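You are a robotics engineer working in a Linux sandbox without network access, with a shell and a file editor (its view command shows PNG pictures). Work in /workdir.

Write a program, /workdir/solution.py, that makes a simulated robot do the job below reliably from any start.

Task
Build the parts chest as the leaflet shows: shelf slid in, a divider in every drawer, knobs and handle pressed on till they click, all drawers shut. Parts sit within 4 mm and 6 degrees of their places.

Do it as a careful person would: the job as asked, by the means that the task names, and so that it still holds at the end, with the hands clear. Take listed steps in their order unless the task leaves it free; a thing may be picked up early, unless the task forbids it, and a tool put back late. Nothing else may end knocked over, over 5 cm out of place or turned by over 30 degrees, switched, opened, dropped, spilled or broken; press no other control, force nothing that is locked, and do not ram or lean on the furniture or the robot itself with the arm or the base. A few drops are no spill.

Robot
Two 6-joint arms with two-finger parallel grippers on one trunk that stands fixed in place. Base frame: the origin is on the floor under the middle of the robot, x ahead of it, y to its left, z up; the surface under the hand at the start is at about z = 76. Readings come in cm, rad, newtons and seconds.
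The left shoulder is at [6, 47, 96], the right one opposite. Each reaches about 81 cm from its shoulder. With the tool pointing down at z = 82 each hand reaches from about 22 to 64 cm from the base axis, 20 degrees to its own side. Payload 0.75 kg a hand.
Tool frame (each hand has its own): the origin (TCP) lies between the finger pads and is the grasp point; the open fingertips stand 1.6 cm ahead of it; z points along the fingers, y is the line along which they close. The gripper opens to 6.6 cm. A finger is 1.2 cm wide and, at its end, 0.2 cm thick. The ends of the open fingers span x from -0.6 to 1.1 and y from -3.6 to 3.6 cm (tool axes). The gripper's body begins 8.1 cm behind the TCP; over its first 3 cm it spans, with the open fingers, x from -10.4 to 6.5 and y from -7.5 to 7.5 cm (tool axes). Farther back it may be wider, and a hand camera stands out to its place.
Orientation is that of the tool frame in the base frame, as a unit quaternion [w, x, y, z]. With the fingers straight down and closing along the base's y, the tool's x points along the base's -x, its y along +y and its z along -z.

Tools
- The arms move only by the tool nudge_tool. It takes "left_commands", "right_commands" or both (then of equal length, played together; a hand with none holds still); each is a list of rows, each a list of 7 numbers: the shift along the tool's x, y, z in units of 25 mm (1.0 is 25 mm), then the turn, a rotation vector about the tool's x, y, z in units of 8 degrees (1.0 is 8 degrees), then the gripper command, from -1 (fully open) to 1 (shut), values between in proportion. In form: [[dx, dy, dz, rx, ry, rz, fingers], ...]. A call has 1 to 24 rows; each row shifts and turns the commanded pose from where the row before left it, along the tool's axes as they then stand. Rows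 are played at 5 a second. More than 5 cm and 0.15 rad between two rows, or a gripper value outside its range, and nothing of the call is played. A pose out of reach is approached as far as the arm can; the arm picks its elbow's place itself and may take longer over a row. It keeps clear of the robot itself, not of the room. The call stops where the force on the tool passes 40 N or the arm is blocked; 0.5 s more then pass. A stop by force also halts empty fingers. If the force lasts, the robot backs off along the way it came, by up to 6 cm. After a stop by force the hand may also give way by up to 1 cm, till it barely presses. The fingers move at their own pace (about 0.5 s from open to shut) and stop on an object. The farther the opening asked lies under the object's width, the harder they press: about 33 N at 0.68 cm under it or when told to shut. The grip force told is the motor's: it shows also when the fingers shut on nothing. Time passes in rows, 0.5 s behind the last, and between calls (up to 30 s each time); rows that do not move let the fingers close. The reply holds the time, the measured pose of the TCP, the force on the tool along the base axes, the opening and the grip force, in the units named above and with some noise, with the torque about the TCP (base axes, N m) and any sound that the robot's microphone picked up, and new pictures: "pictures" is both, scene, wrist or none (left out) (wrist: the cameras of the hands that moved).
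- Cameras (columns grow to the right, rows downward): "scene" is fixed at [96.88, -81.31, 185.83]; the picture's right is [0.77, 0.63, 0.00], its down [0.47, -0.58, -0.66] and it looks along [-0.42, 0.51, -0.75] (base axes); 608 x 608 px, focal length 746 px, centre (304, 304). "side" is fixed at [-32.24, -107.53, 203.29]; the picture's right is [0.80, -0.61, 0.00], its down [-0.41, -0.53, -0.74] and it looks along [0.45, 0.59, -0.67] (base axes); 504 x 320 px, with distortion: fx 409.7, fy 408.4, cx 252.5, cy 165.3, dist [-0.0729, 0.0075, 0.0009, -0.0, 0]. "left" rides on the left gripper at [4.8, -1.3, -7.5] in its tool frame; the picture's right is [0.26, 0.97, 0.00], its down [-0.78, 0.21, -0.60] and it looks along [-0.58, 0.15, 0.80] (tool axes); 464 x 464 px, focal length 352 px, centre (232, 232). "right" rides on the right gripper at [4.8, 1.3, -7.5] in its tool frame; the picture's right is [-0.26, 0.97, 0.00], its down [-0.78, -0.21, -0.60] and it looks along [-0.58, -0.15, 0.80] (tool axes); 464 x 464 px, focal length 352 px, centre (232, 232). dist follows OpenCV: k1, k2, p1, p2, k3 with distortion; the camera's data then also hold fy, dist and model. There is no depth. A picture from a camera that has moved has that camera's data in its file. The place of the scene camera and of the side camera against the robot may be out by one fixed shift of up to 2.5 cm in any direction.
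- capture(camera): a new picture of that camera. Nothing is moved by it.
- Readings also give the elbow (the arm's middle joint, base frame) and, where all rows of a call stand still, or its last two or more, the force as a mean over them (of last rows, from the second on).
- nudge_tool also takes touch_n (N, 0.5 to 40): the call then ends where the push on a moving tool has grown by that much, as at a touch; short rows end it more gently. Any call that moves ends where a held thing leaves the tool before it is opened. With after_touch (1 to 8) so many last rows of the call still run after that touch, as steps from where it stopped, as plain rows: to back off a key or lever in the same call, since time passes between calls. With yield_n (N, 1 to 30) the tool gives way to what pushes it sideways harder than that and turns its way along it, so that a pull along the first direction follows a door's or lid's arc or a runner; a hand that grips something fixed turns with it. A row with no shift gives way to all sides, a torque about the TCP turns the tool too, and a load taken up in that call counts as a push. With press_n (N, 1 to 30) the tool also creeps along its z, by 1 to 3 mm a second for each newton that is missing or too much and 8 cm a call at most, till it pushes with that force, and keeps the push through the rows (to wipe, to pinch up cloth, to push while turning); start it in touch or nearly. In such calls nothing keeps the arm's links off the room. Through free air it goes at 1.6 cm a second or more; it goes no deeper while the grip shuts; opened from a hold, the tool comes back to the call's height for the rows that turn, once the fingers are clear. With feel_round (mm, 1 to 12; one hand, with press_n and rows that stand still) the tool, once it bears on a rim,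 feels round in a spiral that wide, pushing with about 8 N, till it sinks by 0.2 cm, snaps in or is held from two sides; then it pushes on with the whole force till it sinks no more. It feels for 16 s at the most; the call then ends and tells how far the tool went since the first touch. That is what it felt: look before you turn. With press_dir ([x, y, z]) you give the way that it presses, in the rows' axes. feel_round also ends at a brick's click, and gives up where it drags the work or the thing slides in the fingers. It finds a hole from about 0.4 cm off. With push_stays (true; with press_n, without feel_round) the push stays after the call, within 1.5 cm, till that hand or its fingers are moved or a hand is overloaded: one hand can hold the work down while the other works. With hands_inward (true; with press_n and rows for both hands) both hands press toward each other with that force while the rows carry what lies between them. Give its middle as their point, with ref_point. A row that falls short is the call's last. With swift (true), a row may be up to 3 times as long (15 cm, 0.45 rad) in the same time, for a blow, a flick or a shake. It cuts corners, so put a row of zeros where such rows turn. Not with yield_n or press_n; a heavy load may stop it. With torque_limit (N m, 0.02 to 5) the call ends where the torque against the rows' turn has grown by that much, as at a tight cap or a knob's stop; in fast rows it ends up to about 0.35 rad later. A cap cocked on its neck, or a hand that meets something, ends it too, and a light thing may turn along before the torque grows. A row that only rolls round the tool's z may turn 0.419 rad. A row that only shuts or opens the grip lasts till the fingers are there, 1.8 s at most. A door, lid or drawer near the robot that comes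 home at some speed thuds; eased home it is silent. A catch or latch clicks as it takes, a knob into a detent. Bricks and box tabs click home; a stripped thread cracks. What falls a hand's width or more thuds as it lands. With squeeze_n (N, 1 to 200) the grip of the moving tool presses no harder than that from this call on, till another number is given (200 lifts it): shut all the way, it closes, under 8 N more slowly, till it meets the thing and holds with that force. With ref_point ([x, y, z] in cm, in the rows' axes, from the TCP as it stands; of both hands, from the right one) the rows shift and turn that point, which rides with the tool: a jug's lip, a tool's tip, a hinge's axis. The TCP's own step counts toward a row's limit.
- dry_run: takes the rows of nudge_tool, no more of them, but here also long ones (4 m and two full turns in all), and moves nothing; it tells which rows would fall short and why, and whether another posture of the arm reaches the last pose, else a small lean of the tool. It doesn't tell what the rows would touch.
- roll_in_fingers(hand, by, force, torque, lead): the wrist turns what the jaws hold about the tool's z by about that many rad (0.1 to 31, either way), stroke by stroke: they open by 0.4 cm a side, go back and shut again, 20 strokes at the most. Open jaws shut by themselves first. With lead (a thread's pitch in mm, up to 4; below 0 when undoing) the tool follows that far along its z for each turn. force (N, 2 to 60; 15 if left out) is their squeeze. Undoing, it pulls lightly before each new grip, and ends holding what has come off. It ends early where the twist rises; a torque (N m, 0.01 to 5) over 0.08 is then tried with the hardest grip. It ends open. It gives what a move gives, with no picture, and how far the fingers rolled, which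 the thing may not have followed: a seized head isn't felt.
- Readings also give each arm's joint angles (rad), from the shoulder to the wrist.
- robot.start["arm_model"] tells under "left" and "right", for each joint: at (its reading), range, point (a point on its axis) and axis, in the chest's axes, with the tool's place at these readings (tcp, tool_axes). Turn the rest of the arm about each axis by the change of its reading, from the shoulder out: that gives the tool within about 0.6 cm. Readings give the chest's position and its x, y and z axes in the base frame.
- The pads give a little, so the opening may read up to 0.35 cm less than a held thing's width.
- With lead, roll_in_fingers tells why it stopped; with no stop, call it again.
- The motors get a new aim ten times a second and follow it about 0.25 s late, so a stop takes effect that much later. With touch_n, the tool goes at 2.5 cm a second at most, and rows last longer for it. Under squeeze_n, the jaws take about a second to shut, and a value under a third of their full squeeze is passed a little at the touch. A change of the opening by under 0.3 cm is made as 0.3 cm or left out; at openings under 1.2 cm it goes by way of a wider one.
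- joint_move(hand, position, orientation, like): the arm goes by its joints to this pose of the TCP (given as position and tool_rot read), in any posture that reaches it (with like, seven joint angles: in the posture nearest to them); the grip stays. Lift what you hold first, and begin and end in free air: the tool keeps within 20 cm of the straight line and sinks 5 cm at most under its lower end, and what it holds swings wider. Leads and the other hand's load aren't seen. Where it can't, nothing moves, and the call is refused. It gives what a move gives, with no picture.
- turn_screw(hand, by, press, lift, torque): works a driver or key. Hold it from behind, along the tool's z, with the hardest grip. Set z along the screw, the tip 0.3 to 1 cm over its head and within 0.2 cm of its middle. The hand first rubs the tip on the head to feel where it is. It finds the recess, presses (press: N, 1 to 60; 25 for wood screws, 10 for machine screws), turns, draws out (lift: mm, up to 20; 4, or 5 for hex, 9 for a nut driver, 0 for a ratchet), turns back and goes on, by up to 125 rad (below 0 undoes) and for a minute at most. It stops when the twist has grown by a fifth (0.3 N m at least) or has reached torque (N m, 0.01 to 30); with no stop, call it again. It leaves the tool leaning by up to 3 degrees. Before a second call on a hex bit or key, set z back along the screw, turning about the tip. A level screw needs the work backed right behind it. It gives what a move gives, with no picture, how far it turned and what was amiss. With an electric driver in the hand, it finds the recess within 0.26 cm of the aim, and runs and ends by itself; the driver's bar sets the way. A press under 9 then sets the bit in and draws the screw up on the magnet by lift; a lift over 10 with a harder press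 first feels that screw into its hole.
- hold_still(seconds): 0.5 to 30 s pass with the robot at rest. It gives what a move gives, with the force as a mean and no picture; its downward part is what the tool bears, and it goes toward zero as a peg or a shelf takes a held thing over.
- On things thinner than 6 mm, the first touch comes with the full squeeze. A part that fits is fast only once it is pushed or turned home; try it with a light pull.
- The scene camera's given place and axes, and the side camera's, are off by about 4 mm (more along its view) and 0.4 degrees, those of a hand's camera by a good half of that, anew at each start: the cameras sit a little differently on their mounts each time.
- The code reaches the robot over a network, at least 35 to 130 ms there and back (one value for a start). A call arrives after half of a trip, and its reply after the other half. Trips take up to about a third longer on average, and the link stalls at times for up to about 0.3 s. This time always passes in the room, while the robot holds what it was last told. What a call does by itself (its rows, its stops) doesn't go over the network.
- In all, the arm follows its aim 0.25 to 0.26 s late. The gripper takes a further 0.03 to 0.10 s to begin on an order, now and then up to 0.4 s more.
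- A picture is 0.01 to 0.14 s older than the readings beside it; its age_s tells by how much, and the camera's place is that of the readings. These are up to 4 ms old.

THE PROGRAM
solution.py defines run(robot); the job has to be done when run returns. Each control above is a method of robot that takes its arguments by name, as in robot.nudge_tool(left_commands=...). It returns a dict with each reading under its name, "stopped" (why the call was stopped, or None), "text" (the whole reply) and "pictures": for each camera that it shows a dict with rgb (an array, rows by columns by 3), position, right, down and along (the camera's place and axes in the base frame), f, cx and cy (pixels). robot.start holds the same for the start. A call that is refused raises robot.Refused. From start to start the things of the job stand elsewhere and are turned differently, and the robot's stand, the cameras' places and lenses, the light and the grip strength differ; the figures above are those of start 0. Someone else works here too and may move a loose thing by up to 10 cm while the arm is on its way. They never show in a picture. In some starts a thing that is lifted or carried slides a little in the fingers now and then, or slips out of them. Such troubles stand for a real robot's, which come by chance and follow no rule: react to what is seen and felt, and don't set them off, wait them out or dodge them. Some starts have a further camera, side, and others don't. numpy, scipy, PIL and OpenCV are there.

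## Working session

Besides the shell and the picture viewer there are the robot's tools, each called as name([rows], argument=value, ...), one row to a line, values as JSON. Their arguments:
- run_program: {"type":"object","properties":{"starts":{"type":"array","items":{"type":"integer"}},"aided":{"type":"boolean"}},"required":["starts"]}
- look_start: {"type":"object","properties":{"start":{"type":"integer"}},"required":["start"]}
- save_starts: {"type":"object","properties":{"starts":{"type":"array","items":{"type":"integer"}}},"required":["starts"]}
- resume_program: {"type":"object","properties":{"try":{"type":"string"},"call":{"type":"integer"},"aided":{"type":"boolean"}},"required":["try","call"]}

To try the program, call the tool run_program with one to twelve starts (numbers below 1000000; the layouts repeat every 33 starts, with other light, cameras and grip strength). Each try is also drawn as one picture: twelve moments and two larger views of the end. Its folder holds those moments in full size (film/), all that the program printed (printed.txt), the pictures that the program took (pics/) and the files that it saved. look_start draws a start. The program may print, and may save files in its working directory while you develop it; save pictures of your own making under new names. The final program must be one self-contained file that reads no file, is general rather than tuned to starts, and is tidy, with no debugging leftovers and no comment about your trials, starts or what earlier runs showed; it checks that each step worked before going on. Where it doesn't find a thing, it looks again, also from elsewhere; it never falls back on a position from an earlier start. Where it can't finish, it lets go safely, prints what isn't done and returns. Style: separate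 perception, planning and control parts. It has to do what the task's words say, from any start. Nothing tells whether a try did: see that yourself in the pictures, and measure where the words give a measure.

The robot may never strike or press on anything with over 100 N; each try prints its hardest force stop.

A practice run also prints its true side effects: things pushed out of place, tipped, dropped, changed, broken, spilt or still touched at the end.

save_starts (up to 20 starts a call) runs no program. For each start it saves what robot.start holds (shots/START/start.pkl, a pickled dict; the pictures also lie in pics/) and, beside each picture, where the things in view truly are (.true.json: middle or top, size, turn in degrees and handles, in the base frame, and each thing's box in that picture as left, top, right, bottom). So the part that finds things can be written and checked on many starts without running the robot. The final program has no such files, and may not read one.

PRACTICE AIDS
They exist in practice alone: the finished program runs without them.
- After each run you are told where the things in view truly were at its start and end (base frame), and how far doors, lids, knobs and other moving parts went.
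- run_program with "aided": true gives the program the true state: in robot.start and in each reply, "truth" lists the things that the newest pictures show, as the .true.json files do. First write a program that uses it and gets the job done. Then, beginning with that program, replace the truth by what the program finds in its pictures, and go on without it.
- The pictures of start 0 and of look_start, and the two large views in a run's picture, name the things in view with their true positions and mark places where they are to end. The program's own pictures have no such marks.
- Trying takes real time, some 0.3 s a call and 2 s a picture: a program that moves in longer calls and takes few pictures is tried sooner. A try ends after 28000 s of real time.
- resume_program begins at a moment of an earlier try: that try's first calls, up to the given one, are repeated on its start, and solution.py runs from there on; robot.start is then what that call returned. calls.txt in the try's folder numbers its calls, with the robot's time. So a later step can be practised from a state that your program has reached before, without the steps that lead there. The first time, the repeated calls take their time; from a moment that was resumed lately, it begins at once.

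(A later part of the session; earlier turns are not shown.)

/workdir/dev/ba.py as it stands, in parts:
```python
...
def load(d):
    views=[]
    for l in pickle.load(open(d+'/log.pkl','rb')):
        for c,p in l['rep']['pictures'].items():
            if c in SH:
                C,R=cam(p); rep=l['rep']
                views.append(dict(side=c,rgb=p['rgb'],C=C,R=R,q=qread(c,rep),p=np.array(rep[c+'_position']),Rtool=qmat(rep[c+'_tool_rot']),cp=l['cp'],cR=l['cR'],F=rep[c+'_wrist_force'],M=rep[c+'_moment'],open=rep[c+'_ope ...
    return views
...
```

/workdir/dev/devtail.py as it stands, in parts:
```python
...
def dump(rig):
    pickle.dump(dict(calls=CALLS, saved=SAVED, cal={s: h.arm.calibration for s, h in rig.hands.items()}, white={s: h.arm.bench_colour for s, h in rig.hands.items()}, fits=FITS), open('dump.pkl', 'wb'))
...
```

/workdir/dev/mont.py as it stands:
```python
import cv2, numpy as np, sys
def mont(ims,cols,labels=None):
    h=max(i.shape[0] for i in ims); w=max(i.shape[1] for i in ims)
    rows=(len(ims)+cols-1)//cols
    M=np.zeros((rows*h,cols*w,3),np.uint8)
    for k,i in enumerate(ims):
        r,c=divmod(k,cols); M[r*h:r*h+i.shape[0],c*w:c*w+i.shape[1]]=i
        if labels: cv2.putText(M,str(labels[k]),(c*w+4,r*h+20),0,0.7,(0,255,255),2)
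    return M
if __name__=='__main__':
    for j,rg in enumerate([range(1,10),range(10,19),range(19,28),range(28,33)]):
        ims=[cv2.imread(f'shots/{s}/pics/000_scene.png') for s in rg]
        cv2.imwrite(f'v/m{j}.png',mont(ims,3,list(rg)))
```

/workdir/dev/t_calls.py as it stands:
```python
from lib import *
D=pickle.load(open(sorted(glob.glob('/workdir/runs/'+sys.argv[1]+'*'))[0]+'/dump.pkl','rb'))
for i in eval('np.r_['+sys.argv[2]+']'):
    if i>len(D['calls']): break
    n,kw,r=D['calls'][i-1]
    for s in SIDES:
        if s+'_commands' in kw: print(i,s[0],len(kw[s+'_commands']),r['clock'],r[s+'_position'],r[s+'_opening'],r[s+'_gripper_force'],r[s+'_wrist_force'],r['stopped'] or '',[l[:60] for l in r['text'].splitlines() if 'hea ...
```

```bash
cd /workdir/dev; cat src/80* src/57*
```

```text
# ---------------------------------------------------------------------------
# Control: the steps of the leaflet
# ---------------------------------------------------------------------------

HOME = 0.25
KNOB_FORCES, HANDLE_FORCES = (7, 13, 16.5, 19), (6, 13, 20, 26, 31, 36)
PATIENCE, MOST_STEPS = 7, 120


class Builder(Worker):
    """Fits the parts together."""

    def __init__(self, rig):
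        super().__init__(rig)
        self.stations = Stations(self.world, self.left.arm, self.right.arm)
        self.checked = False

    def loose(self, shape, without=None):
        """The things of a shape that are not fitted anywhere and have no part of some other shape."""
        things = [thing for thing in self.world.all(shape) if not thing.parts(without)]
        if not things:
            raise Failure(f"no {shape.name} is found")
        return things

    @property
    def case(self):
        return self.loose(CASE)[0]

    def choose(self, things, worth):
        """The thing to do a step with. It counts as having failed until the step is done."""
        thing = self.stations.readiest(things, worth)
        thing.setbacks += 1
        return thing

    def gauge(self, part, target, view):
        """Measures how far a part is from being home; returns its target's frame as seen, or None."""
        frame = self.measure(target, view)
        short = fit_seated(part, target, frame, WAYS_IN[part.shape], view)
        if short is None:
            return None
        part.home = short < HOME and part.shape is not HANDLE
        part.frame = shifted(part.seat, -WAYS_IN[part.shape] * max(short, 0.0))
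        return frame

    def push_home(self, part, target):
        """Pushes a part with the shut fingertips until it is seen, or for the handle heard, to be home."""
        ways, unseen = [(arm, push) for arm in self.free_arms for push in PUSHES[part.shape]], 0
        self.open_up(target, lambda relief, frames: push_costs(ways, part, relief, frames).min(1))
        for aside in (0, 0, 2.3, -2.3, 0):
            costs = push_costs(ways, part, self.relief(target), target.frame[None])[0]
            if costs.min() == np.inf:
                raise NoWay(f"no way to push the {part.shape.name} home")
            arm, push = ways[costs.argmin()]
            hand = self.rig.hands[arm.side]
            log("PUSH HOME", part.shape.name, hand.side, push.yaw, push.pitch, push.lean, costs.min())
            lookout = target.frame @ push_poses(part, push)[0]
            frame = self.gauge(part, target, self.travel_and_look(hand, lookout, FULL_OPENING))
            if part.home:
                return
            if frame is None:
                arm.setbacks[push] += 1
                unseen += 1
                if unseen == 3:
                    self.world.unfit(part, target)
                    break
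                continue
            frame = frame @ pose(Y * aside * (part.shape is HANDLE))
            lookout, start, end = (frame @ tool for tool in push_poses(part, push))
            hand.open_to(0)
            hand.steer(start, 0.12, 4)
            if part.shape is HANDLE:
                hand.bear([shifted(start, -0.6 * Z)], 0.5)
                part.home = self.press([hand], -Z, apply(hand.tool, FINGERTIP), HANDLE_FORCES)
            else:
                hand.bear([end], 0.5)
                log("pushed", dd(end, hand.tool))
            part.frame = part.seat
            hand.follow([straight(hand.tool, start, 2.0), straight(start, lookout, 2.0)])
            if part.home:
                return
        raise Failure(f"the {part.shape.name} does not go home")

    def slide_in(self, hand, seat, entry):
        """Sets the part in a hand into the case's front, as deep as the fingers can follow."""
        part, case = hand.held, self.case
        docking = Docking(self, hand, case, seat, X, X * part.shape.high[0])
        mouth = mouth_depth(part.shape, seat)
        self.travel(hand, docking.goal(entry[0][2] * Z - X * (mouth + 1.6)))
        if part.shape is SHELF:
            side = self.other(hand).arm.sign
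            sights = [(CASE_FRONT - back, side * 8.2, seat[2, 3] + z) for back in (0.1, 1.5) for z in (0.7, 2, 3.5)]
            docking.post_watcher([-X * mouth, -X * 2], sights, [(1, -0.5 * side, -0.5)])
        docking.enter(mouth, entry, 0.5)
        short = shortfall(seat @ inverse(hand.hold), hand.grip.opening)
        docking.move(entry[-1][2] / 2 * Z - X * short)
        docking.sight(0.25)
        log("SLID", docking.offset(), -short)
        if -docking.offset()[0] > mouth - part.shape.high[0] - 0.5:
            raise Failure(f"the {part.shape.name} sticks in the case")
        docking.leave(-docking.offset()[0], *np.array([(-0.2, 0, 1.0), (-3.0, 0, 3.0)]) @ case.frame[:3, :3].T)

    def set_upright(self, drawer):
        self.shift(drawer, lambda relief, frames: np.where(frames[:, 2, 2] < UPRIGHT, np.inf, 0.0))

    def fit_shelf(self):
        """Afterward the bench is looked over again, for what the shelf and the case have hidden."""
        shelf, case = self.loose(SHELF)[0], self.case
        case.setbacks += 1
        self.shift(case, self.stations.case_for_shelf)
        hand = self.fetch(shelf, self.stations.shelf_ways(self.relief(case, shelf), case))
        if hand.grip.yaw:
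            hand.hold = turned(hand.hold)
        self.slide_in(hand, SHELF_SEAT, SHELF_ENTRY)
        self.regroup()

    def divider_ways(self, hand):
        """The divider that the hand holds or can best take, and the ways to take it."""
        if hand.held:
            return hand.held, [(hand.arm, hand.grip, 0.0)]
        divider = self.choose(self.loose(DIVIDER), lambda relief, frames: np.full(1, np.inf))
        costs = grip_costs(hand.arm, self.relief(divider), divider.frame[None], DIVIDER_GRIPS)[0]
        if costs.min() == np.inf:
            self.make_room_at(divider, functools.partial(readiness, [(hand.arm, grip, 0.0) for grip in DIVIDER_GRIPS]))
        return divider, finite_ways(hand.arm, DIVIDER_GRIPS, costs)

    def store_drawers(self):
        """Clears the middle of the bench of the drawers that wait for their knobs."""
        for drawer in self.world.all(DRAWER):
            if drawer.fitted and not drawer.parts(KNOB) and drawer.frame[1, 3] < STORE_Y - 2:
                self.shift(drawer, self.stations.stored(self.stations.holding_ways))

    def fit_divider(self):
        hand = self.right
        self.store_drawers()
        divider, ways = self.divider_ways(hand)
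        if not ways:
            return

        def worth(relief, frames):
            return self.stations.dividing_costs(ways, relief, frames).min(1)

        drawer = self.choose(self.loose(DRAWER, DIVIDER), worth)
        self.shift(drawer, worth)
        relief = self.relief(drawer, divider)
        if not hand.held:
            self.take(hand, divider, ways[self.stations.dividing_costs(ways, relief, drawer.frame[None]).argmin()][1])
        seat = twins(DIVIDER_SEAT)[divider_costs(hand.arm, relief, drawer.frame[None], hand.grip).argmin()]
        mouth = DRAWER_TOP - GROOVE[2]
        docking = Docking(self, hand, drawer, seat, -Z, 0 * Z)
        self.travel(hand, docking.goal(Z * (mouth + 1.5)))
        sights = [(GROOVE[0] + x, y, DRAWER_TOP + 0.2) for x in (-0.5, 0.5) for y in (-2.4, 0, 2.4)]
        docking.post_watcher([Z * mouth, 0 * Z], sights, [(1, 0, -0.7), (-1, 0, -0.7)])
        evidence = [facing_evidence(drawer, docking.anchor if view.arm is hand.arm else drawer.frame, [view],
                                    self.blockers(view, drawer)) for view in docking.sight(0.3)]
        log("FACING", np.round(evidence, 1))
        if sum(evidence) < 0:
            drawer.frame, docking.anchor, docking.seat = map(turned, (drawer.frame, docking.anchor, seat))
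        docking.enter(mouth, [0.35 * Z, -1.3 * Z], 0.25)
        docking.move(-Z * 0.05, step=0.5)
        log("DOWN", docking.offset())
        docking.leave(HOME, hovering(hand.tool)[:3, 3] - hand.tool[:3, 3])
        self.gauge(divider, drawer, self.rig.views(hand.open_to(FULL_OPENING, pictures="wrist"))[0])

    def fit_knob(self):
        stations = self.stations
        for_holding, for_pressing = (functools.partial(readiness, ways) for ways in (stations.holding_ways, stations.knob_ways))
        drawer = self.choose(self.loose(DRAWER, KNOB), for_holding)
        self.shift(drawer, for_holding)
        knob = self.choose(self.loose(KNOB), for_pressing)
        self.shift(knob, for_pressing)
        self.shift(drawer, for_holding)
        presser = self.fetch(knob, stations.knob_ways)
        holder, grip = self.best_way(drawer, stations.holding_ways)
        frame, seat = plan_meeting(holder.arm, presser.arm, self.relief(drawer), self.world.edge, grip.pose, presser.grip.pose)
        log("MEET", desc(frame), dd(KNOB_SEAT, seat))
        waiting = frame @ seat @ presser.grip.pose
        self.travel(presser, shifted(waiting, Y * (-18 - waiting[1, 3]) + Z))
        self.take(holder, drawer, grip)
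        self.check_hold(holder, self.travel_and_look(holder, frame @ inverse(holder.hold)))
        docking = Docking(self, presser, drawer, seat, X, X * PIN_LENGTH)
        self.travel(presser, docking.goal(-X * 4))
        docking.sight(0.25)
        docking.steer(-X * (PIN_LENGTH + 1.5))
        for _ in docking.attempts(PIN_LENGTH, [-0.35 * X, 0.6 * X], 0.3):
            if docking.press(KNOB_FORCES, 5 * DEG):
                break
            fingers = apply(inverse(presser.hold), finger_points(round(presser.opening, 1)))
            if fingers[np.abs(fingers[:, 2]) < 2.5, 0].max() > 0:
                raise Failure("the knob has slid too far back between the fingers")
        docking.seat = KNOB_SEAT
        docking.leave(0, Z - 5 * drawer.frame[:3, 0])
        self.park(presser)
        self.put_down(holder, stations.stored(stations.sliding_ways))

    def fit_drawer(self):
        case = self.case
        if not case.parts(DRAWER):
            self.shift(case, self.stations.case_for_drawers)
        for part in case.fitted:
            if not part.home:
                return self.push_home(part, case)
        bay = next(bay for bay in BAYS if all(part.seat is not bay for part in case.fitted))
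        ways = self.stations.bay_ways(self.relief(case), case, bay)
        if not ways:
            return self.open_up(case, lambda relief, frames: slide_costs(
                self.left.arm, relief, frames, DRAWER, [bay], SLIDING_GRIPS).min(1))
        drawer = self.choose(self.loose(DRAWER), functools.partial(readiness, ways))
        self.slide_in(self.fetch(drawer, ways), bay, UPPER_ENTRY if bay[2, 3] > CASE_LEDGE else LOWER_ENTRY)

    def fit_handle(self):
        handle, case = self.loose(HANDLE)[0], self.case
        self.open_up(case, self.stations.case_for_handle)
        relief = self.relief(handle)
        hand = self.fetch(handle, self.stations.handle_ways(relief, case))
        seat = twins(HANDLE_SEAT)[handle_costs(hand.arm, relief, case.frame[None], hand.grip).argmin()]
        docking = Docking(self, hand, case, seat, -Z, *[(0, y, -HANDLE_PIN) for y in (-SOCKET_Y, SOCKET_Y)])
        self.travel(hand, docking.goal(Z * 3))
        sights = [(x, y, SOCKET_TOP + 0.4) for x in (-0.6, 0.6) for y in (-SOCKET_Y, SOCKET_Y)]
        gripped = np.sign((seat @ inverse(hand.hold))[1, 3])
        docking.post_watcher([Z, 0 * Z], sights, [(x, gripped, -0.65) for x in (-0.5, 0.5)])
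        docking.sight(0.3)
        docking.enter(HANDLE_PIN, [0.35 * Z, -0.5 * Z], 0.35)
        clicked = docking.press(HANDLE_FORCES[:2])
        docking.leave(0 if clicked else HOME, Z - 4 * hand.tool[:3, 2])

    def check_drawers(self):
        """Has every drawer looked at once more."""
        for drawer in self.case.parts(DRAWER):
            drawer.home = False
        self.checked = True

    def undone(self):
        """The steps that are left, each with its name, in the leaflet's order."""
        holders = self.world.things + self.world.lost
        holders += [part for thing in holders for part in thing.parts(DRAWER)]
        steps = [("setting a drawer upright", functools.partial(self.set_upright, thing))
                 for thing in self.world.things if thing.askew and thing not in self.held]
        for shape, step in ((SHELF, self.fit_shelf), (DIVIDER, self.fit_divider), (KNOB, self.fit_knob),
                            (DRAWER, self.fit_drawer), (HANDLE, self.fit_handle)):
            fitted = [(part, target) for target in holders for part in target.parts(shape)]
            steps += [(f"pushing a {shape.name} home", functools.partial(self.push_home, part, target))
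                      for part, target in fitted if not part.home and not part.shaken]
            steps += [(f"fitting a {shape.name}", step)] * (STOCK[shape] - len(fitted))
        return steps + [("checking that the drawers are shut", self.check_drawers)] * (not self.checked)

    def build(self):
        """Does the steps one by one. After a failure it looks the bench over and goes on from what it finds."""
        failures, recovery = 0, self.survey
        for _ in range(MOST_STEPS):
            if not self.undone() or failures >= PATIENCE:
                return
            try:
                if recovery:
                    recovery()
                name, step = self.undone()[0]
                log("=====", name)
                step()
                failures, recovery = 0, None
                self.forget_setbacks()
            except Failure as failure:
                log("FAILURE", failure, where())
                failures, recovery = failures + 1, self.regroup if self.world.edge else self.survey

    def forget_setbacks(self):
        self.world.shunned.clear()
        for hand in self.hands:
            hand.arm.setbacks.clear()
        for thing in self.world.things:
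            thing.setbacks = 0


def run(robot):
    builder = Builder(Rig(robot))
    builder.build()
    builder.let_go()
    left = collections.Counter(name for name, _ in builder.undone())
    print("Not done: " + ", ".join(f"{name} ({count})" for name, count in left.items()) if left else "The chest is built.")
# ---------------------------------------------------------------------------
# Planning: where the parts belong and how the hands get them there
# ---------------------------------------------------------------------------

SHELF_SEAT = pose((0.05, 0, CASE_LEDGE))
DIVIDER_SEAT = pose(GROOVE)
KNOB_SEAT = pose(HOLE)
BAYS = [pose((0, y, z + 0.06)) for z in (CASE_FLOOR, CASE_LEDGE + SHELF_PLATE) for y in (-BAY_PITCH, 0, BAY_PITCH)]
HANDLE_SEAT = pose((0, 0, SOCKET_TOP))
MOUTH_GAP = 1.0

# The ways of a part's back into the case's mouth. Below the shelf a drawer has to duck under the ledges.
SHELF_ENTRY, UPPER_ENTRY = [(-0.35, 0, 0.4), (0.9, 0, 0.4)], [(-0.15, 0, 0.31), (0.85, 0, 0.33)]
LOWER_ENTRY = [(-0.35, 0.07, 0.3), (0.3, 0.09, 0.3), (0.45, 0.07, -0.18), (1.1, 0.04, -0.08)]


def twins(seat):
    """The seats of a part that is the same either way round."""
    return [seat, turned(seat)]


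def shortfall(tool, opening):
    """How far a tool pose, given in the case's frame, has to be drawn back to stay before the case's front."""
    fingers, balls = apply(tool, finger_points(round(opening, 1))), apply(tool, BALLS) + BALL_RADIUS * (X - Z)
    points = np.vstack([fingers[fingers[:, 2] < CASE_TOP + 1], balls[balls[:, 2] < SOCKET_TOP]])
    return max(0.0, np.max(points[:, 0], initial=-np.inf) - CASE_FRONT + 0.4)


def mouth_depth(shape, seat):
    """How far a part slides from where its back meets the case's front to its seat."""
    return seat[0, 3] + shape.high[0] - CASE_FRONT


def slide_stations(shape, seat, grip):
    """Tool poses in the case's frame at which a part starts to slide in and at which it is let go."""
    tool = seat @ grip.pose
    short = shortfall(tool, grip.opening)
    if seat[0, 3] - short < CASE_FRONT + 1.0:
        return []
    return [shifted(tool, -X * back) for back in (mouth_depth(shape, seat) + MOUTH_GAP, short)]


def station_costs(arm, relief, targets, stations, opening):
    """For each frame of the target, the cost of working at the most awkward of some tool poses on it."""
    if not stations:
        return np.full(len(targets), np.inf)
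    costs = np.max([arm.strain(targets @ station) for station in stations], axis=0)
    reached = np.flatnonzero(costs < np.inf)
    costs[reached] += np.max([relief.crowding(targets[reached] @ station, opening) for station in stations], axis=0)
    return costs


def slide_costs(arm, relief, cases, shape, seats, grips):
    """The cost of sliding a part into the case: a row for each frame of the case and a column for each grip."""
    costs = np.stack([np.min([station_costs(arm, relief, cases, slide_stations(shape, seat, grip), grip.opening)
                              for seat in seats], axis=0) for grip in grips], 1)
    reached = np.flatnonzero(costs.min(1) < np.inf)
    waiting = shifted(seats[0], -X * (mouth_depth(shape, seats[0]) + 2 * MOUTH_GAP) + 0.9 * Z)
    load = np.vstack([shape.underside] + [apply(KNOB_SEAT, KNOB.underside)] * (shape is DRAWER))
    level = flat_poses(flat_state(cases[reached]))
    costs[reached[~relief.clears(level @ waiting, load, 0.8)]] = np.inf
    return costs


def handle_costs(arm, relief, cases, grip):
    """The cost of setting the handle on cases at these frames: a column for each way round.

    Best the hand's own camera is low enough to see the pin, and the other hand's has the free leg before it.
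    """
    return np.stack([station_costs(arm, relief, cases, [shifted(tool, Z * z) for z in (0.3, 3)], grip.opening)
                     + 12 * ramp(arm.sign * cases[:, 1, :3] @ tool[:3, 3], -0.5, -3) + 5 * (tool[2, 0] > 0.5)
                     for tool in (seat @ grip.pose for seat in twins(HANDLE_SEAT))], 1)


def divider_costs(arm, relief, drawers, grip):
    """The cost of setting a divider into drawers at these frames: a column for each way round."""
    seated = [drawers @ seat @ grip.pose for seat in twins(DIVIDER_SEAT)]
    return np.stack([np.maximum(pose_costs(arm, relief, tools, grip.opening), arm.strain(shifted(tools, Z * (DRAWER_TOP + 2))))
                     + relief.crowding(hovering(tools), FULL_OPENING) / 2 for tools in seated], 1)


def plan_watch(arm, relief, blockers, bodies, sights, bearings):
    """A pose from which an open hand's camera sees most of some points, best along one of the bearings.

    blockers are the solids that may hide them, bodies the balls of the other arm that it has to keep off.
    """
    middle = sights.mean(0)
    options = list(itertools.product(np.arange(-180, 180, 15) * DEG, (-10, 5, 20, 35), (0, -25, 25), (17, 21, 26, 32)))
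    tools = np.array([pose(axes=tool_axes(yaw, pitch * DEG, lean * DEG)) for yaw, pitch, lean, _ in options])
    reach = np.array([option[3] for option in options])
    rays = (tools @ arm.mount)[:, :3, :3] @ unit([0, -0.12, 1])
    eyes = middle - rays * reach[:, None]
    tools[:, :3, 3] = eyes - tools[:, :3, :3] @ arm.mount[:3, 3]
    costs = arm.strain(tools) + reach / 4 + 6 * (1 - np.max(rays @ np.transpose(bearings), axis=1))
    costs[~relief.clears_hand(tools, FULL_OPENING, 1.6, 1.6)] = np.inf
    best = (np.inf, None)
    for index in np.argsort(costs):
        if costs[index] >= best[0]:
            break
        gap = min(gap_between(body_balls(arm, tools[index], FULL_OPENING), body) for body in bodies)
        if gap > 4:
            best = min(best, (costs[index] + 12 * blockers.hide(eyes[index], sights).mean(), index))
    if best[1] is None:
        raise NoWay(f"the {arm.side} hand finds no place to watch from")
    return tools[best[1]]


def meeting_rolls(drawer_tool, knob_tool):
    """The rolls of the knob at which the two hands pass each other, with a cost for each.

    The tools' poses are given in the frames of the parts that they hold.
    """
    holder = body_balls(None, drawer_tool, 5.1)
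    gaps = {roll: gap_between(holder, body_balls(None, KNOB_SEAT @ pose(axes=rot_x(roll * DEG)) @ knob_tool, 3.2))
            for roll in (-60, -45, -30, 30, 45, 60)}
    return [(roll, abs(roll) / 25 + max(0.0, 4.0 - gap)) for roll, gap in gaps.items() if gap > 2.0]


def plan_meeting(holder, presser, relief, edge, drawer_tool, knob_tool):
    """Where in the air two hands best press a knob on: the drawer's frame and the knob's seat."""
    level = np.array([flat_pose(x, y, yaw * DEG, TABLE_Z + height) for x in edge + np.array([4, 7, 10, 13])
                      for y in (0, 8, 16) for yaw in range(60, 121, 15) for height in (4.5, 6.5, 9, 13)])
    best = (np.inf, None, None)
    for (roll, cost), share in itertools.product(meeting_rolls(drawer_tool, knob_tool), (0, 0.5)):
        frames = level @ pose(axes=rot_x(-share * roll * DEG))
        seat = KNOB_SEAT @ pose(axes=rot_x(roll * DEG))
        totals = (cost + share + (frames[:, 2, 3] - TABLE_Z) / 3 + 3 * ramp(frames[:, 0, 3], edge + 9, edge + 4)
                  + station_costs(holder, relief, frames, [drawer_tool, shifted(drawer_tool, -3 * X)], FULL_OPENING)
                  + station_costs(presser, relief, frames, [shifted(seat @ knob_tool, X * x) for x in (-4, 3)], 3.2))
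        totals[~relief.clears(frames, DRAWER.underside, 1.2, 1.2)] = np.inf
        best = min(best, (totals.min(), frames[totals.argmin()], seat), key=lambda entry: entry[0])
    if best[0] == np.inf:
        raise NoWay("no room for the hands to meet")
    return best[1:]
```

```bash
cd /workdir/dev; python3 t_calls.py 028_start161 1008:1022; sed -n 1008,1022p /workdir/runs/028_start161/calls.txt | cut -c1-250; ls /workdir/runs/028_start161
```

```text
1008 r 1 1567.2 [42.51, -5.91, 86.64] 1.55 33.0 [-1.4, -1.5, 0.5]  
1009 r 1 1568.0 [42.5, -5.95, 86.61] 1.55 33.2 [-4.9, -4.1, 1.6]  
1010 r 4 1569.5 [42.71, -5.16, 86.46] 1.55 32.5 [-8.3, -7.2, 0.2]  
1011 l 1 1570.3 [46.84, 4.04, 86.18] 5.08 33.0 [2.5, -0.5, -1.5]  
1011 r 1 1570.3 [42.72, -5.15, 86.47] 1.55 33.1 [-9.8, -7.0, 0.3]  
1012 l 3 1571.7 [46.8, 4.04, 86.18] 5.08 33.1 [-2.5, 9.0, -0.6]  
1012 r 3 1571.7 [42.73, -5.02, 86.52] 1.55 32.9 [-10.3, -13.0, 1.0]  
1013 l 3 1573.0 [46.8, 4.08, 86.18] 5.08 33.0 [2.5, 13.7, -1.7]  
1013 r 3 1573.0 [42.75, -5.01, 86.52] 1.55 33.2 [-15.4, -19.8, 1.4]  
1014 l 3 1574.2 [46.81, 4.09, 86.18] 5.08 33.5 [3.4, 17.5, -1.4]  
1014 r 3 1574.2 [42.78, -5.01, 86.53] 1.55 32.9 [-17.9, -23.0, 0.8]  
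1015 l 3 1575.4 [46.83, 4.11, 86.19] 5.08 32.5 [7.2, 18.0, -1.2]  
1015 r 3 1575.4 [42.79, -5.02, 86.54] 1.55 32.7 [-17.0, -25.6, 0.3]  
1016 r 10 1577.1 [42.93, -5.05, 85.74] 1.55 33.1 [-6.7, -4.2, -0.7] stopped in row 6 (left hand): the arm was blocked; the commanded pose is now the measured one 
1017 l 3 1578.3 [52.37, 10.17, 85.49] 5.08 32.8 [6.2, -2.1, -2.0]  
1017 r 3 1578.3 [42.95, -5.03, 85.76] 1.55 33.5 [-5.5, -3.7, -0.9]  
1018 r 9 1580.8 [45.22, 1.02, 87.03] 1.55 33.9 [-12.4, -10.1, -0.8]  
1019 l 1 1581.6 [52.33, 10.19, 85.46] 5.08 33.1 [4.1, -1.5, -2.0]  
1019 r 1 1581.6 [45.23, 1.04, 87.04] 1.55 33.0 [-11.3, -9.8, 1.0]  
1020 r 7 1584.3 [41.22, -7.69, 85.87] 1.55 33.3 [7.2, 7.6, -2.6]  
1021 l 7 1586.4 [51.72, 10.19, 84.89] 5.08 33.3 [-8.2, 4.0, 2.6]  
1008 1567.2 s nudge_tool
1009 1568.0 s nudge_tool
1010 1569.5 s nudge_tool
1011 1570.3 s nudge_tool
1012 1571.7 s nudge_tool
1013 1573.0 s nudge_tool
1014 1574.2 s nudge_tool
1015 1575.4 s nudge_tool
1016 1577.1 s nudge_tool
1017 1578.3 s nudge_tool
1018 1580.8 s nudge_tool
1019 1581.6 s nudge_tool
1020 1584.3 s nudge_tool
1021 1586.4 s nudge_tool
1022 1588.9 s nudge_tool
calls.txt
dump.pkl
end.pkl
film
film.png
log.txt
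pics
printed.txt
shots.bin
solution.py
```

```bash
cd /workdir/dev; cat t_calls.py; cat devtail.py; cat e11.py; cat build.py
```

```text
from lib import *
D=pickle.load(open(sorted(glob.glob('/workdir/runs/'+sys.argv[1]+'*'))[0]+'/dump.pkl','rb'))
for i in eval('np.r_['+sys.argv[2]+']'):
    if i>len(D['calls']): break
    n,kw,r=D['calls'][i-1]
    for s in SIDES:
        if s+'_commands' in kw: print(i,s[0],len(kw[s+'_commands']),r['clock'],r[s+'_position'],r[s+'_opening'],r[s+'_gripper_force'],r[s+'_wrist_force'],r['stopped'] or '',[l[:60] for l in r['text'].splitlines() if 'heard' in l] or '')
import pickle, time
np.set_printoptions(precision=2, suppress=True, linewidth=200)
CALLS = []; RIG = []
class Spy:
    """logs all calls (without pixels, which the run folder keeps)"""
    def __init__(s, robot): s.r = robot; s.start = robot.start; s.Refused = robot.Refused; s.last = robot.start
    def __getattr__(s, name):
        f = getattr(s.r, name)
        def call(**kw):
            rep = f(**kw); s.last = rep
            CALLS.append((name, kw, {k: v for k, v in rep.items() if k != 'pictures'}))
            return rep
        return call
LOGF = open('log.txt', 'w', buffering=1)
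T0 = time.time()
def log(*a):
    if a[0] in ('=====', 'FAILURE'): a += (f'cpu{time.process_time():.0f} w{time.time() - T0:.0f}',)
    if a[0] == 'TAKE' and RIG: print(f'[{len(CALLS)}]', 'sag', *[(h.sag * 1000).round().astype(int) for h in RIG[0].hands.values()], file=LOGF)
    print(f'[{len(CALLS)}]', *a, file=LOGF)
_pp = plan_path
def plan_path(arm, relief, other, start, goal, openings, thing=None, hold=None):
    opening = max(openings); load = thing and apply(hold, thing.underside)
    try: return _pp(arm, relief, other, start, goal, openings, thing, hold)
    except NoWay:
        def info(T):
            c = [m for m in (1.4, .6, 0, -.5) if relief.clears_hand(T[None], opening, max(m, 0), m)[0] and (load is None or relief.clears(T[None], load, max(m, 0), floor=min(m, .8))[0])]
            return f'p{T[:3,3].round(0)} z{T[:3,2].round(1)} q{arm.solve(T).round(1)} clear{c[:1]} gap{gap_between(body_balls(arm,T,opening),other):.0f}'
        log('NOPATH', arm.side, load is not None, info(start)); log('NOPATH', info(goal))
        raise
SAVED = {}; BIN = open('shots.bin', 'wb')
def keep(tag, views):
    for v in (views if isinstance(views, list) else [views]):
        if not hasattr(v, 'at'):
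            b = cv2.imencode('.png', v.rgb)[1].tobytes(); v.at = (BIN.tell(), len(b)); BIN.write(b); BIN.flush()
        SAVED.setdefault(tag, []).append(dict(at=v.at, side=v.arm.side if v.arm else None, motors=v.motors, opening=v.opening, camera=v.camera, f=v.focal, call=len(CALLS)))
FITS = []
def shot(tag, view, placed=()):
    keep(tag, view); FITS.append((tag, len(SAVED[tag]) - 1, [(s.name, f.copy()) for s, f in placed]))
def desc(F): return np.r_[F[:3, 3], yaw_of(F) / DEG, np.degrees(np.arccos(np.clip(F[2, 2], -1, 1)))]
def dd(A, B):
    d = difference(np.eye(4), inverse(A) @ B); return np.r_[d[:3], d[3:] / DEG].round(2)
def dump(rig):
    pickle.dump(dict(calls=CALLS, saved=SAVED, cal={s: h.arm.calibration for s, h in rig.hands.items()}, white={s: h.arm.bench_colour for s, h in rig.hands.items()}, fits=FITS), open('dump.pkl', 'wb'))
def truth(rig, name):
    return [t for t in rig.robot.last.get('truth', []) if name in t['name']]
def where():
    import traceback,sys
    return '>'.join(f.name for f in traceback.extract_tb(sys.exc_info()[2])[1:])
def run(robot):
    rig = Rig(Spy(robot)); RIG.append(rig)
    try: experiment(rig)
    except Exception:
        import traceback; log(traceback.format_exc()); print(traceback.format_exc().splitlines()[-1][-150:])
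    finally: dump(rig)
def usecal(rig, name):
    for s, c in pickle.load(open('/workdir/dev/' + name, 'rb')).items(): rig.hands[s].arm.set_calibration(c)
def st(h, tag=''):
    log(tag, h.side, 'p', h.tool[:3, 3], 'aim', h.arm.forward(h.aim + h.arm.offsets + h.sag)[:3, 3], 'F', h.force, 'open', h.opening, h.squeeze, h.rig.robot.last['stopped'], *[f'{k}={v}' for k, v in h.rig.robot.last.items() if 'allow' not in k and not k.startswith('left j') and k.split('_')[0] not in ('left', 'right', 'clock', 'text', 'pictures', 'stopped', 'chest position', 'chest axes', 'truth')])
NAMES = {'case': 'case', 'shelf': 'ribbed shelf', 'drawer': 'steel drawer', 'divider': 'drawer divider', 'knob': 'red knob', 'handle': 'handle'}
def last_truth():
    for n, kw, r in CALLS[::-1]:
        if r.get('truth'): return r['truth']
    return []
def true_of(shape, frame):
    c = apply(frame, shape.middle); T = last_truth(); T = T['things'] if isinstance(T, dict) else T
    T = [t for t in T if NAMES[shape.name] in t['name'] and 'strip' not in t['name']]
    return min(T, key=lambda t: np.linalg.norm(t['centre'] - c)) if T else None
def true_offset(w, shape, target, seat, frame=None):
    """true centre of the part from its seated centre, in the target's axes"""
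    a, b = true_of(shape, target.frame @ seat if frame is None else frame), true_of(target.shape, target.frame)
    if not a or not b: return None
    R = target.frame[:3, :3]
    if R[2, 2] > 0.999:
        yaw = (b['yaw'] + 90) * DEG; yaw += math.pi * (abs(wrap(yaw - yaw_of(target.frame))) > 1.6)
        if abs(wrap(yaw - yaw_of(target.frame))) < 0.1: R = rot_z(yaw)
    return (R.T @ (np.array(a['centre']) - b['centre']) + target.shape.middle - apply(seat, shape.middle)).round(2)
def report(d, views):
    est = apply(inverse(d.anchor) @ d.part.frame, d.part.shape.middle) - apply(d.seat, d.part.shape.middle)
    tr = true_offset(None, d.part.shape, d.target, d.seat, d.part.frame)
    log('SIGHT', d.part.shape.name, 'lead', d.offset(), 'rot', dd(d.anchor @ d.seat, d.part.frame)[3:], 'ERR', None if tr is None else (est - tr).round(2))
    for v in views:
        own = v.arm is d.hand.arm; T = d.anchor if own else d.target.frame
        shot('o' if own else 'w', v, d.target.placed(T) + d.part.placed(T @ inverse(d.anchor) @ d.part.frame))
def extras(r):
    return [l[:200] for l in r['text'].splitlines() if not l.startswith(('left_', 'right_', 'chest', 'clock', 'stops so', 'left joints', 'right joints', 'truth'))]
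def yaw_of(frame): return math.atan2(frame[1, 0], frame[0, 0])
def wrap(angle): return (angle + math.pi) % (2 * math.pi) - math.pi
def experiment(rig):
    b = Builder(rig)
    try: b.build(); b.let_go()
    finally:
        pickle.dump([(s.name, F) for s, F in b.world.placed()], open('end.pkl', 'wb'))
        n = open('log.txt').read().count('FAILURE')
        print(len(CALLS), 'calls', n, 'failures; left', len(b.undone()))
import glob,sys
def source():
    return '\n\n'.join(open(f).read() for f in sorted(glob.glob('/workdir/dev/src/*.py')))
if __name__=='__main__':
    s=source()
    for t in sys.argv[1:]: s+='\n\n'+open('/workdir/dev/'+t).read()
    open('/workdir/solution.py','w').write(s)
    compile(s,'solution.py','exec')
```

```bash
cd /workdir/dev; python3 - <<'E'
from lib import *
D=pickle.load(open('/workdir/runs/028_start161/dump.pkl','rb'))
for i in (1015,1016,1017):
    n,kw,r=D['calls'][i-1]
    print(i); print(r['text'][:1500])
    for k,v in kw.items():
        print(k, np.round(v,2) if 'commands' in k else v)
E
```

```text
1015
clock: 1575.4
left_position: [46.83, 4.11, 86.19]
left_tool_rot: [0.375, 0.799, 0.371, -0.289]
left_wrist_force: [7.2, 18.0, -1.2]
left_moment: [0.17, 0.02, -0.2]
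left_opening: 5.08
left_gripper_force: 32.5
left_joint angles: [0.539, 0.815, 0.0, 1.281, 1.157, 1.044, -2.367]
left_elbow: [28.19, 33.69, 112.3]
right_position: [42.79, -5.02, 86.54]
right_tool_rot: [0.032, -0.466, 0.845, 0.262]
right_wrist_force: [-17.0, -25.6, 0.3]
right_moment: [-0.01, 0.07, 0.03]
right_opening: 1.55
right_gripper_force: 32.7
right_joint angles: [0.675, 0.714, 0.0, 1.232, 0.578, 1.101, -0.574]
right_elbow: [24.8, -31.9, 114.79]
left joints allow a turn about the tool's z of: [0.698, -5.411]
right joints allow a turn about the tool's z of: [3.491, -2.443]
chest position: [0.01, -0.01, 95.99]
chest axes: [[1.0, 0.0, 0.0], [0.0, 1.0, 0.0], [0.0, 0.0, 1.0]]
right_commands [[-0.03  0.03 -0.   -0.   -0.02 -0.01  1.  ]
 [-0.03  0.03 -0.   -0.   -0.02 -0.01  1.  ]
 [-0.03  0.03 -0.   -0.   -0.02 -0.01  1.  ]]
left_commands [[-0.1  -0.03  0.09  0.03 -0.03  0.02  1.  ]
 [-0.1  -0.03  0.09  0.03 -0.03  0.02  1.  ]
 [-0.1  -0.03  0.09  0.03 -0.03  0.02  1.  ]]
pictures none
1016
clock: 1577.1
left_position: [46.9, 4.04, 86.19]
left_tool_rot: [0.376, 0.799, 0.371, -0.288]
left_wrist_force: [-0.7, -0.1, -1.0]
left_moment: [0.04, -0.01, 0.03]
left_opening: 5.08
left_gripper_force: 33.6
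left_joint angles: [0.541, 0.815, 0.0, 1.278, 1.157, 1.044, -2.365]
left_elbow: [28.2, 33.7, 112.19]
right_position: [42.93, -5.05, 85.74]
right_tool_rot: [0.033, -0.466, 0.849, 0.248]
right_wrist_force: [-6.7, -4.2, -0.7]
right_moment: [-0.03, -0.09, 0.04]
right_opening: 1.55
right_gripper_force: 33.1
right_joint angles: [0.684, 0.724, 0.0, 1.232, 0.546, 1.084, -0.557]
right_elbow: [24.93, -31.61, 114.51]
right joints allow a turn about the tool's z of: [3.491, -2.443]
chest position: [0.01, -0.01, 95.99]
chest axes: [[1.0, 0.0, 0.0], [0.0, 1.0, 0.0], [0.0, 0.0, 1.0]]
stops so far: 1
stopped in row 6 (left hand): the arm was blocked; the commanded pose is now the measured one
right_commands [[-0.02 -0.03 -0.03 -0.28 -0.02  0.1   1.  ]
 [-0.03 -0.02 -0.04 -0.29 -0.04  0.09  1.  ]
 [ 0.06  0.04  0.08  0.57  0.06 -0.2   1.  ]
 [ 0.01  0.06  0.02  0.56  0.02 -0.23  1.  ]
 [-0.01 -0.07 -0.01 -0.56 -0.02  0.23  1.  ]
 [-0.05 -0.05 -0.07 -0.57 -0.06  0.2   1.  ]
 [ 0.06  0.04  0.08  0.57  0.06 -0.2   1.  ]
 [ 0.01  0.06  0.02  0.56  0.02 -0.23  1.  ]
 [-0.   -0.03  0.   -0.28 -0.    0.12  1.  ]
 [-0.01 -0.03 -0.01 -0.28 -0.01  0.11  1.  ]]
pictures none
1017
clock: 1578.3
left_position: [52.37, 10.17, 85.49]
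left_tool_rot: [0.386, 0.781, 0.424, -0.249]
left_wrist_force: [6.2, -2.1, -2.0]
left_moment: [-0.07, 0.1, 0.04]
left_opening: 5.08
left_gripper_force: 32.8
left_joint angles: [0.408, 0.817, 0.0, 1.283, 1.127, 1.021, -2.367]
left_elbow: [29.78, 36.71, 112.19]
right_position: [42.95, -5.03, 85.76]
right_tool_rot: [0.033, -0.466, 0.849, 0.248]
right_wrist_force: [-5.5, -3.7, -0.9]
right_moment: [-0.05, -0.06, 0.06]
right_opening: 1.55
right_gripper_force: 33.5
right_joint angles: [0.684, 0.724, 0.0, 1.23, 0.548, 1.084, -0.557]
right_elbow: [24.93, -31.61, 114.51]
left joints allow a turn about the tool's z of: [0.698, -5.411]
right joints allow a turn about the tool's z of: [3.491, -2.443]
chest position: [0.01, -0.01, 95.99]
chest axes: [[1.0, 0.0, 0.0], [0.0, 1.0, 0.0], [0.0, 0.0, 1.0]]
stops so far: 1
right_commands [[0. 0. 0. 0. 0. 0. 1.]
 [0. 0. 0. 0. 0. 0. 1.]
 [0. 0. 0. 0. 0. 0. 1.]]
left_commands [[ 0.76  0.24 -0.72 -0.2   0.21 -0.12  1.  ]
 [ 0.77  0.23 -0.71 -0.2   0.21 -0.13  1.  ]
 [ 0.78  0.22 -0.7  -0.2   0.21 -0.13  1.  ]]
pictures none
```

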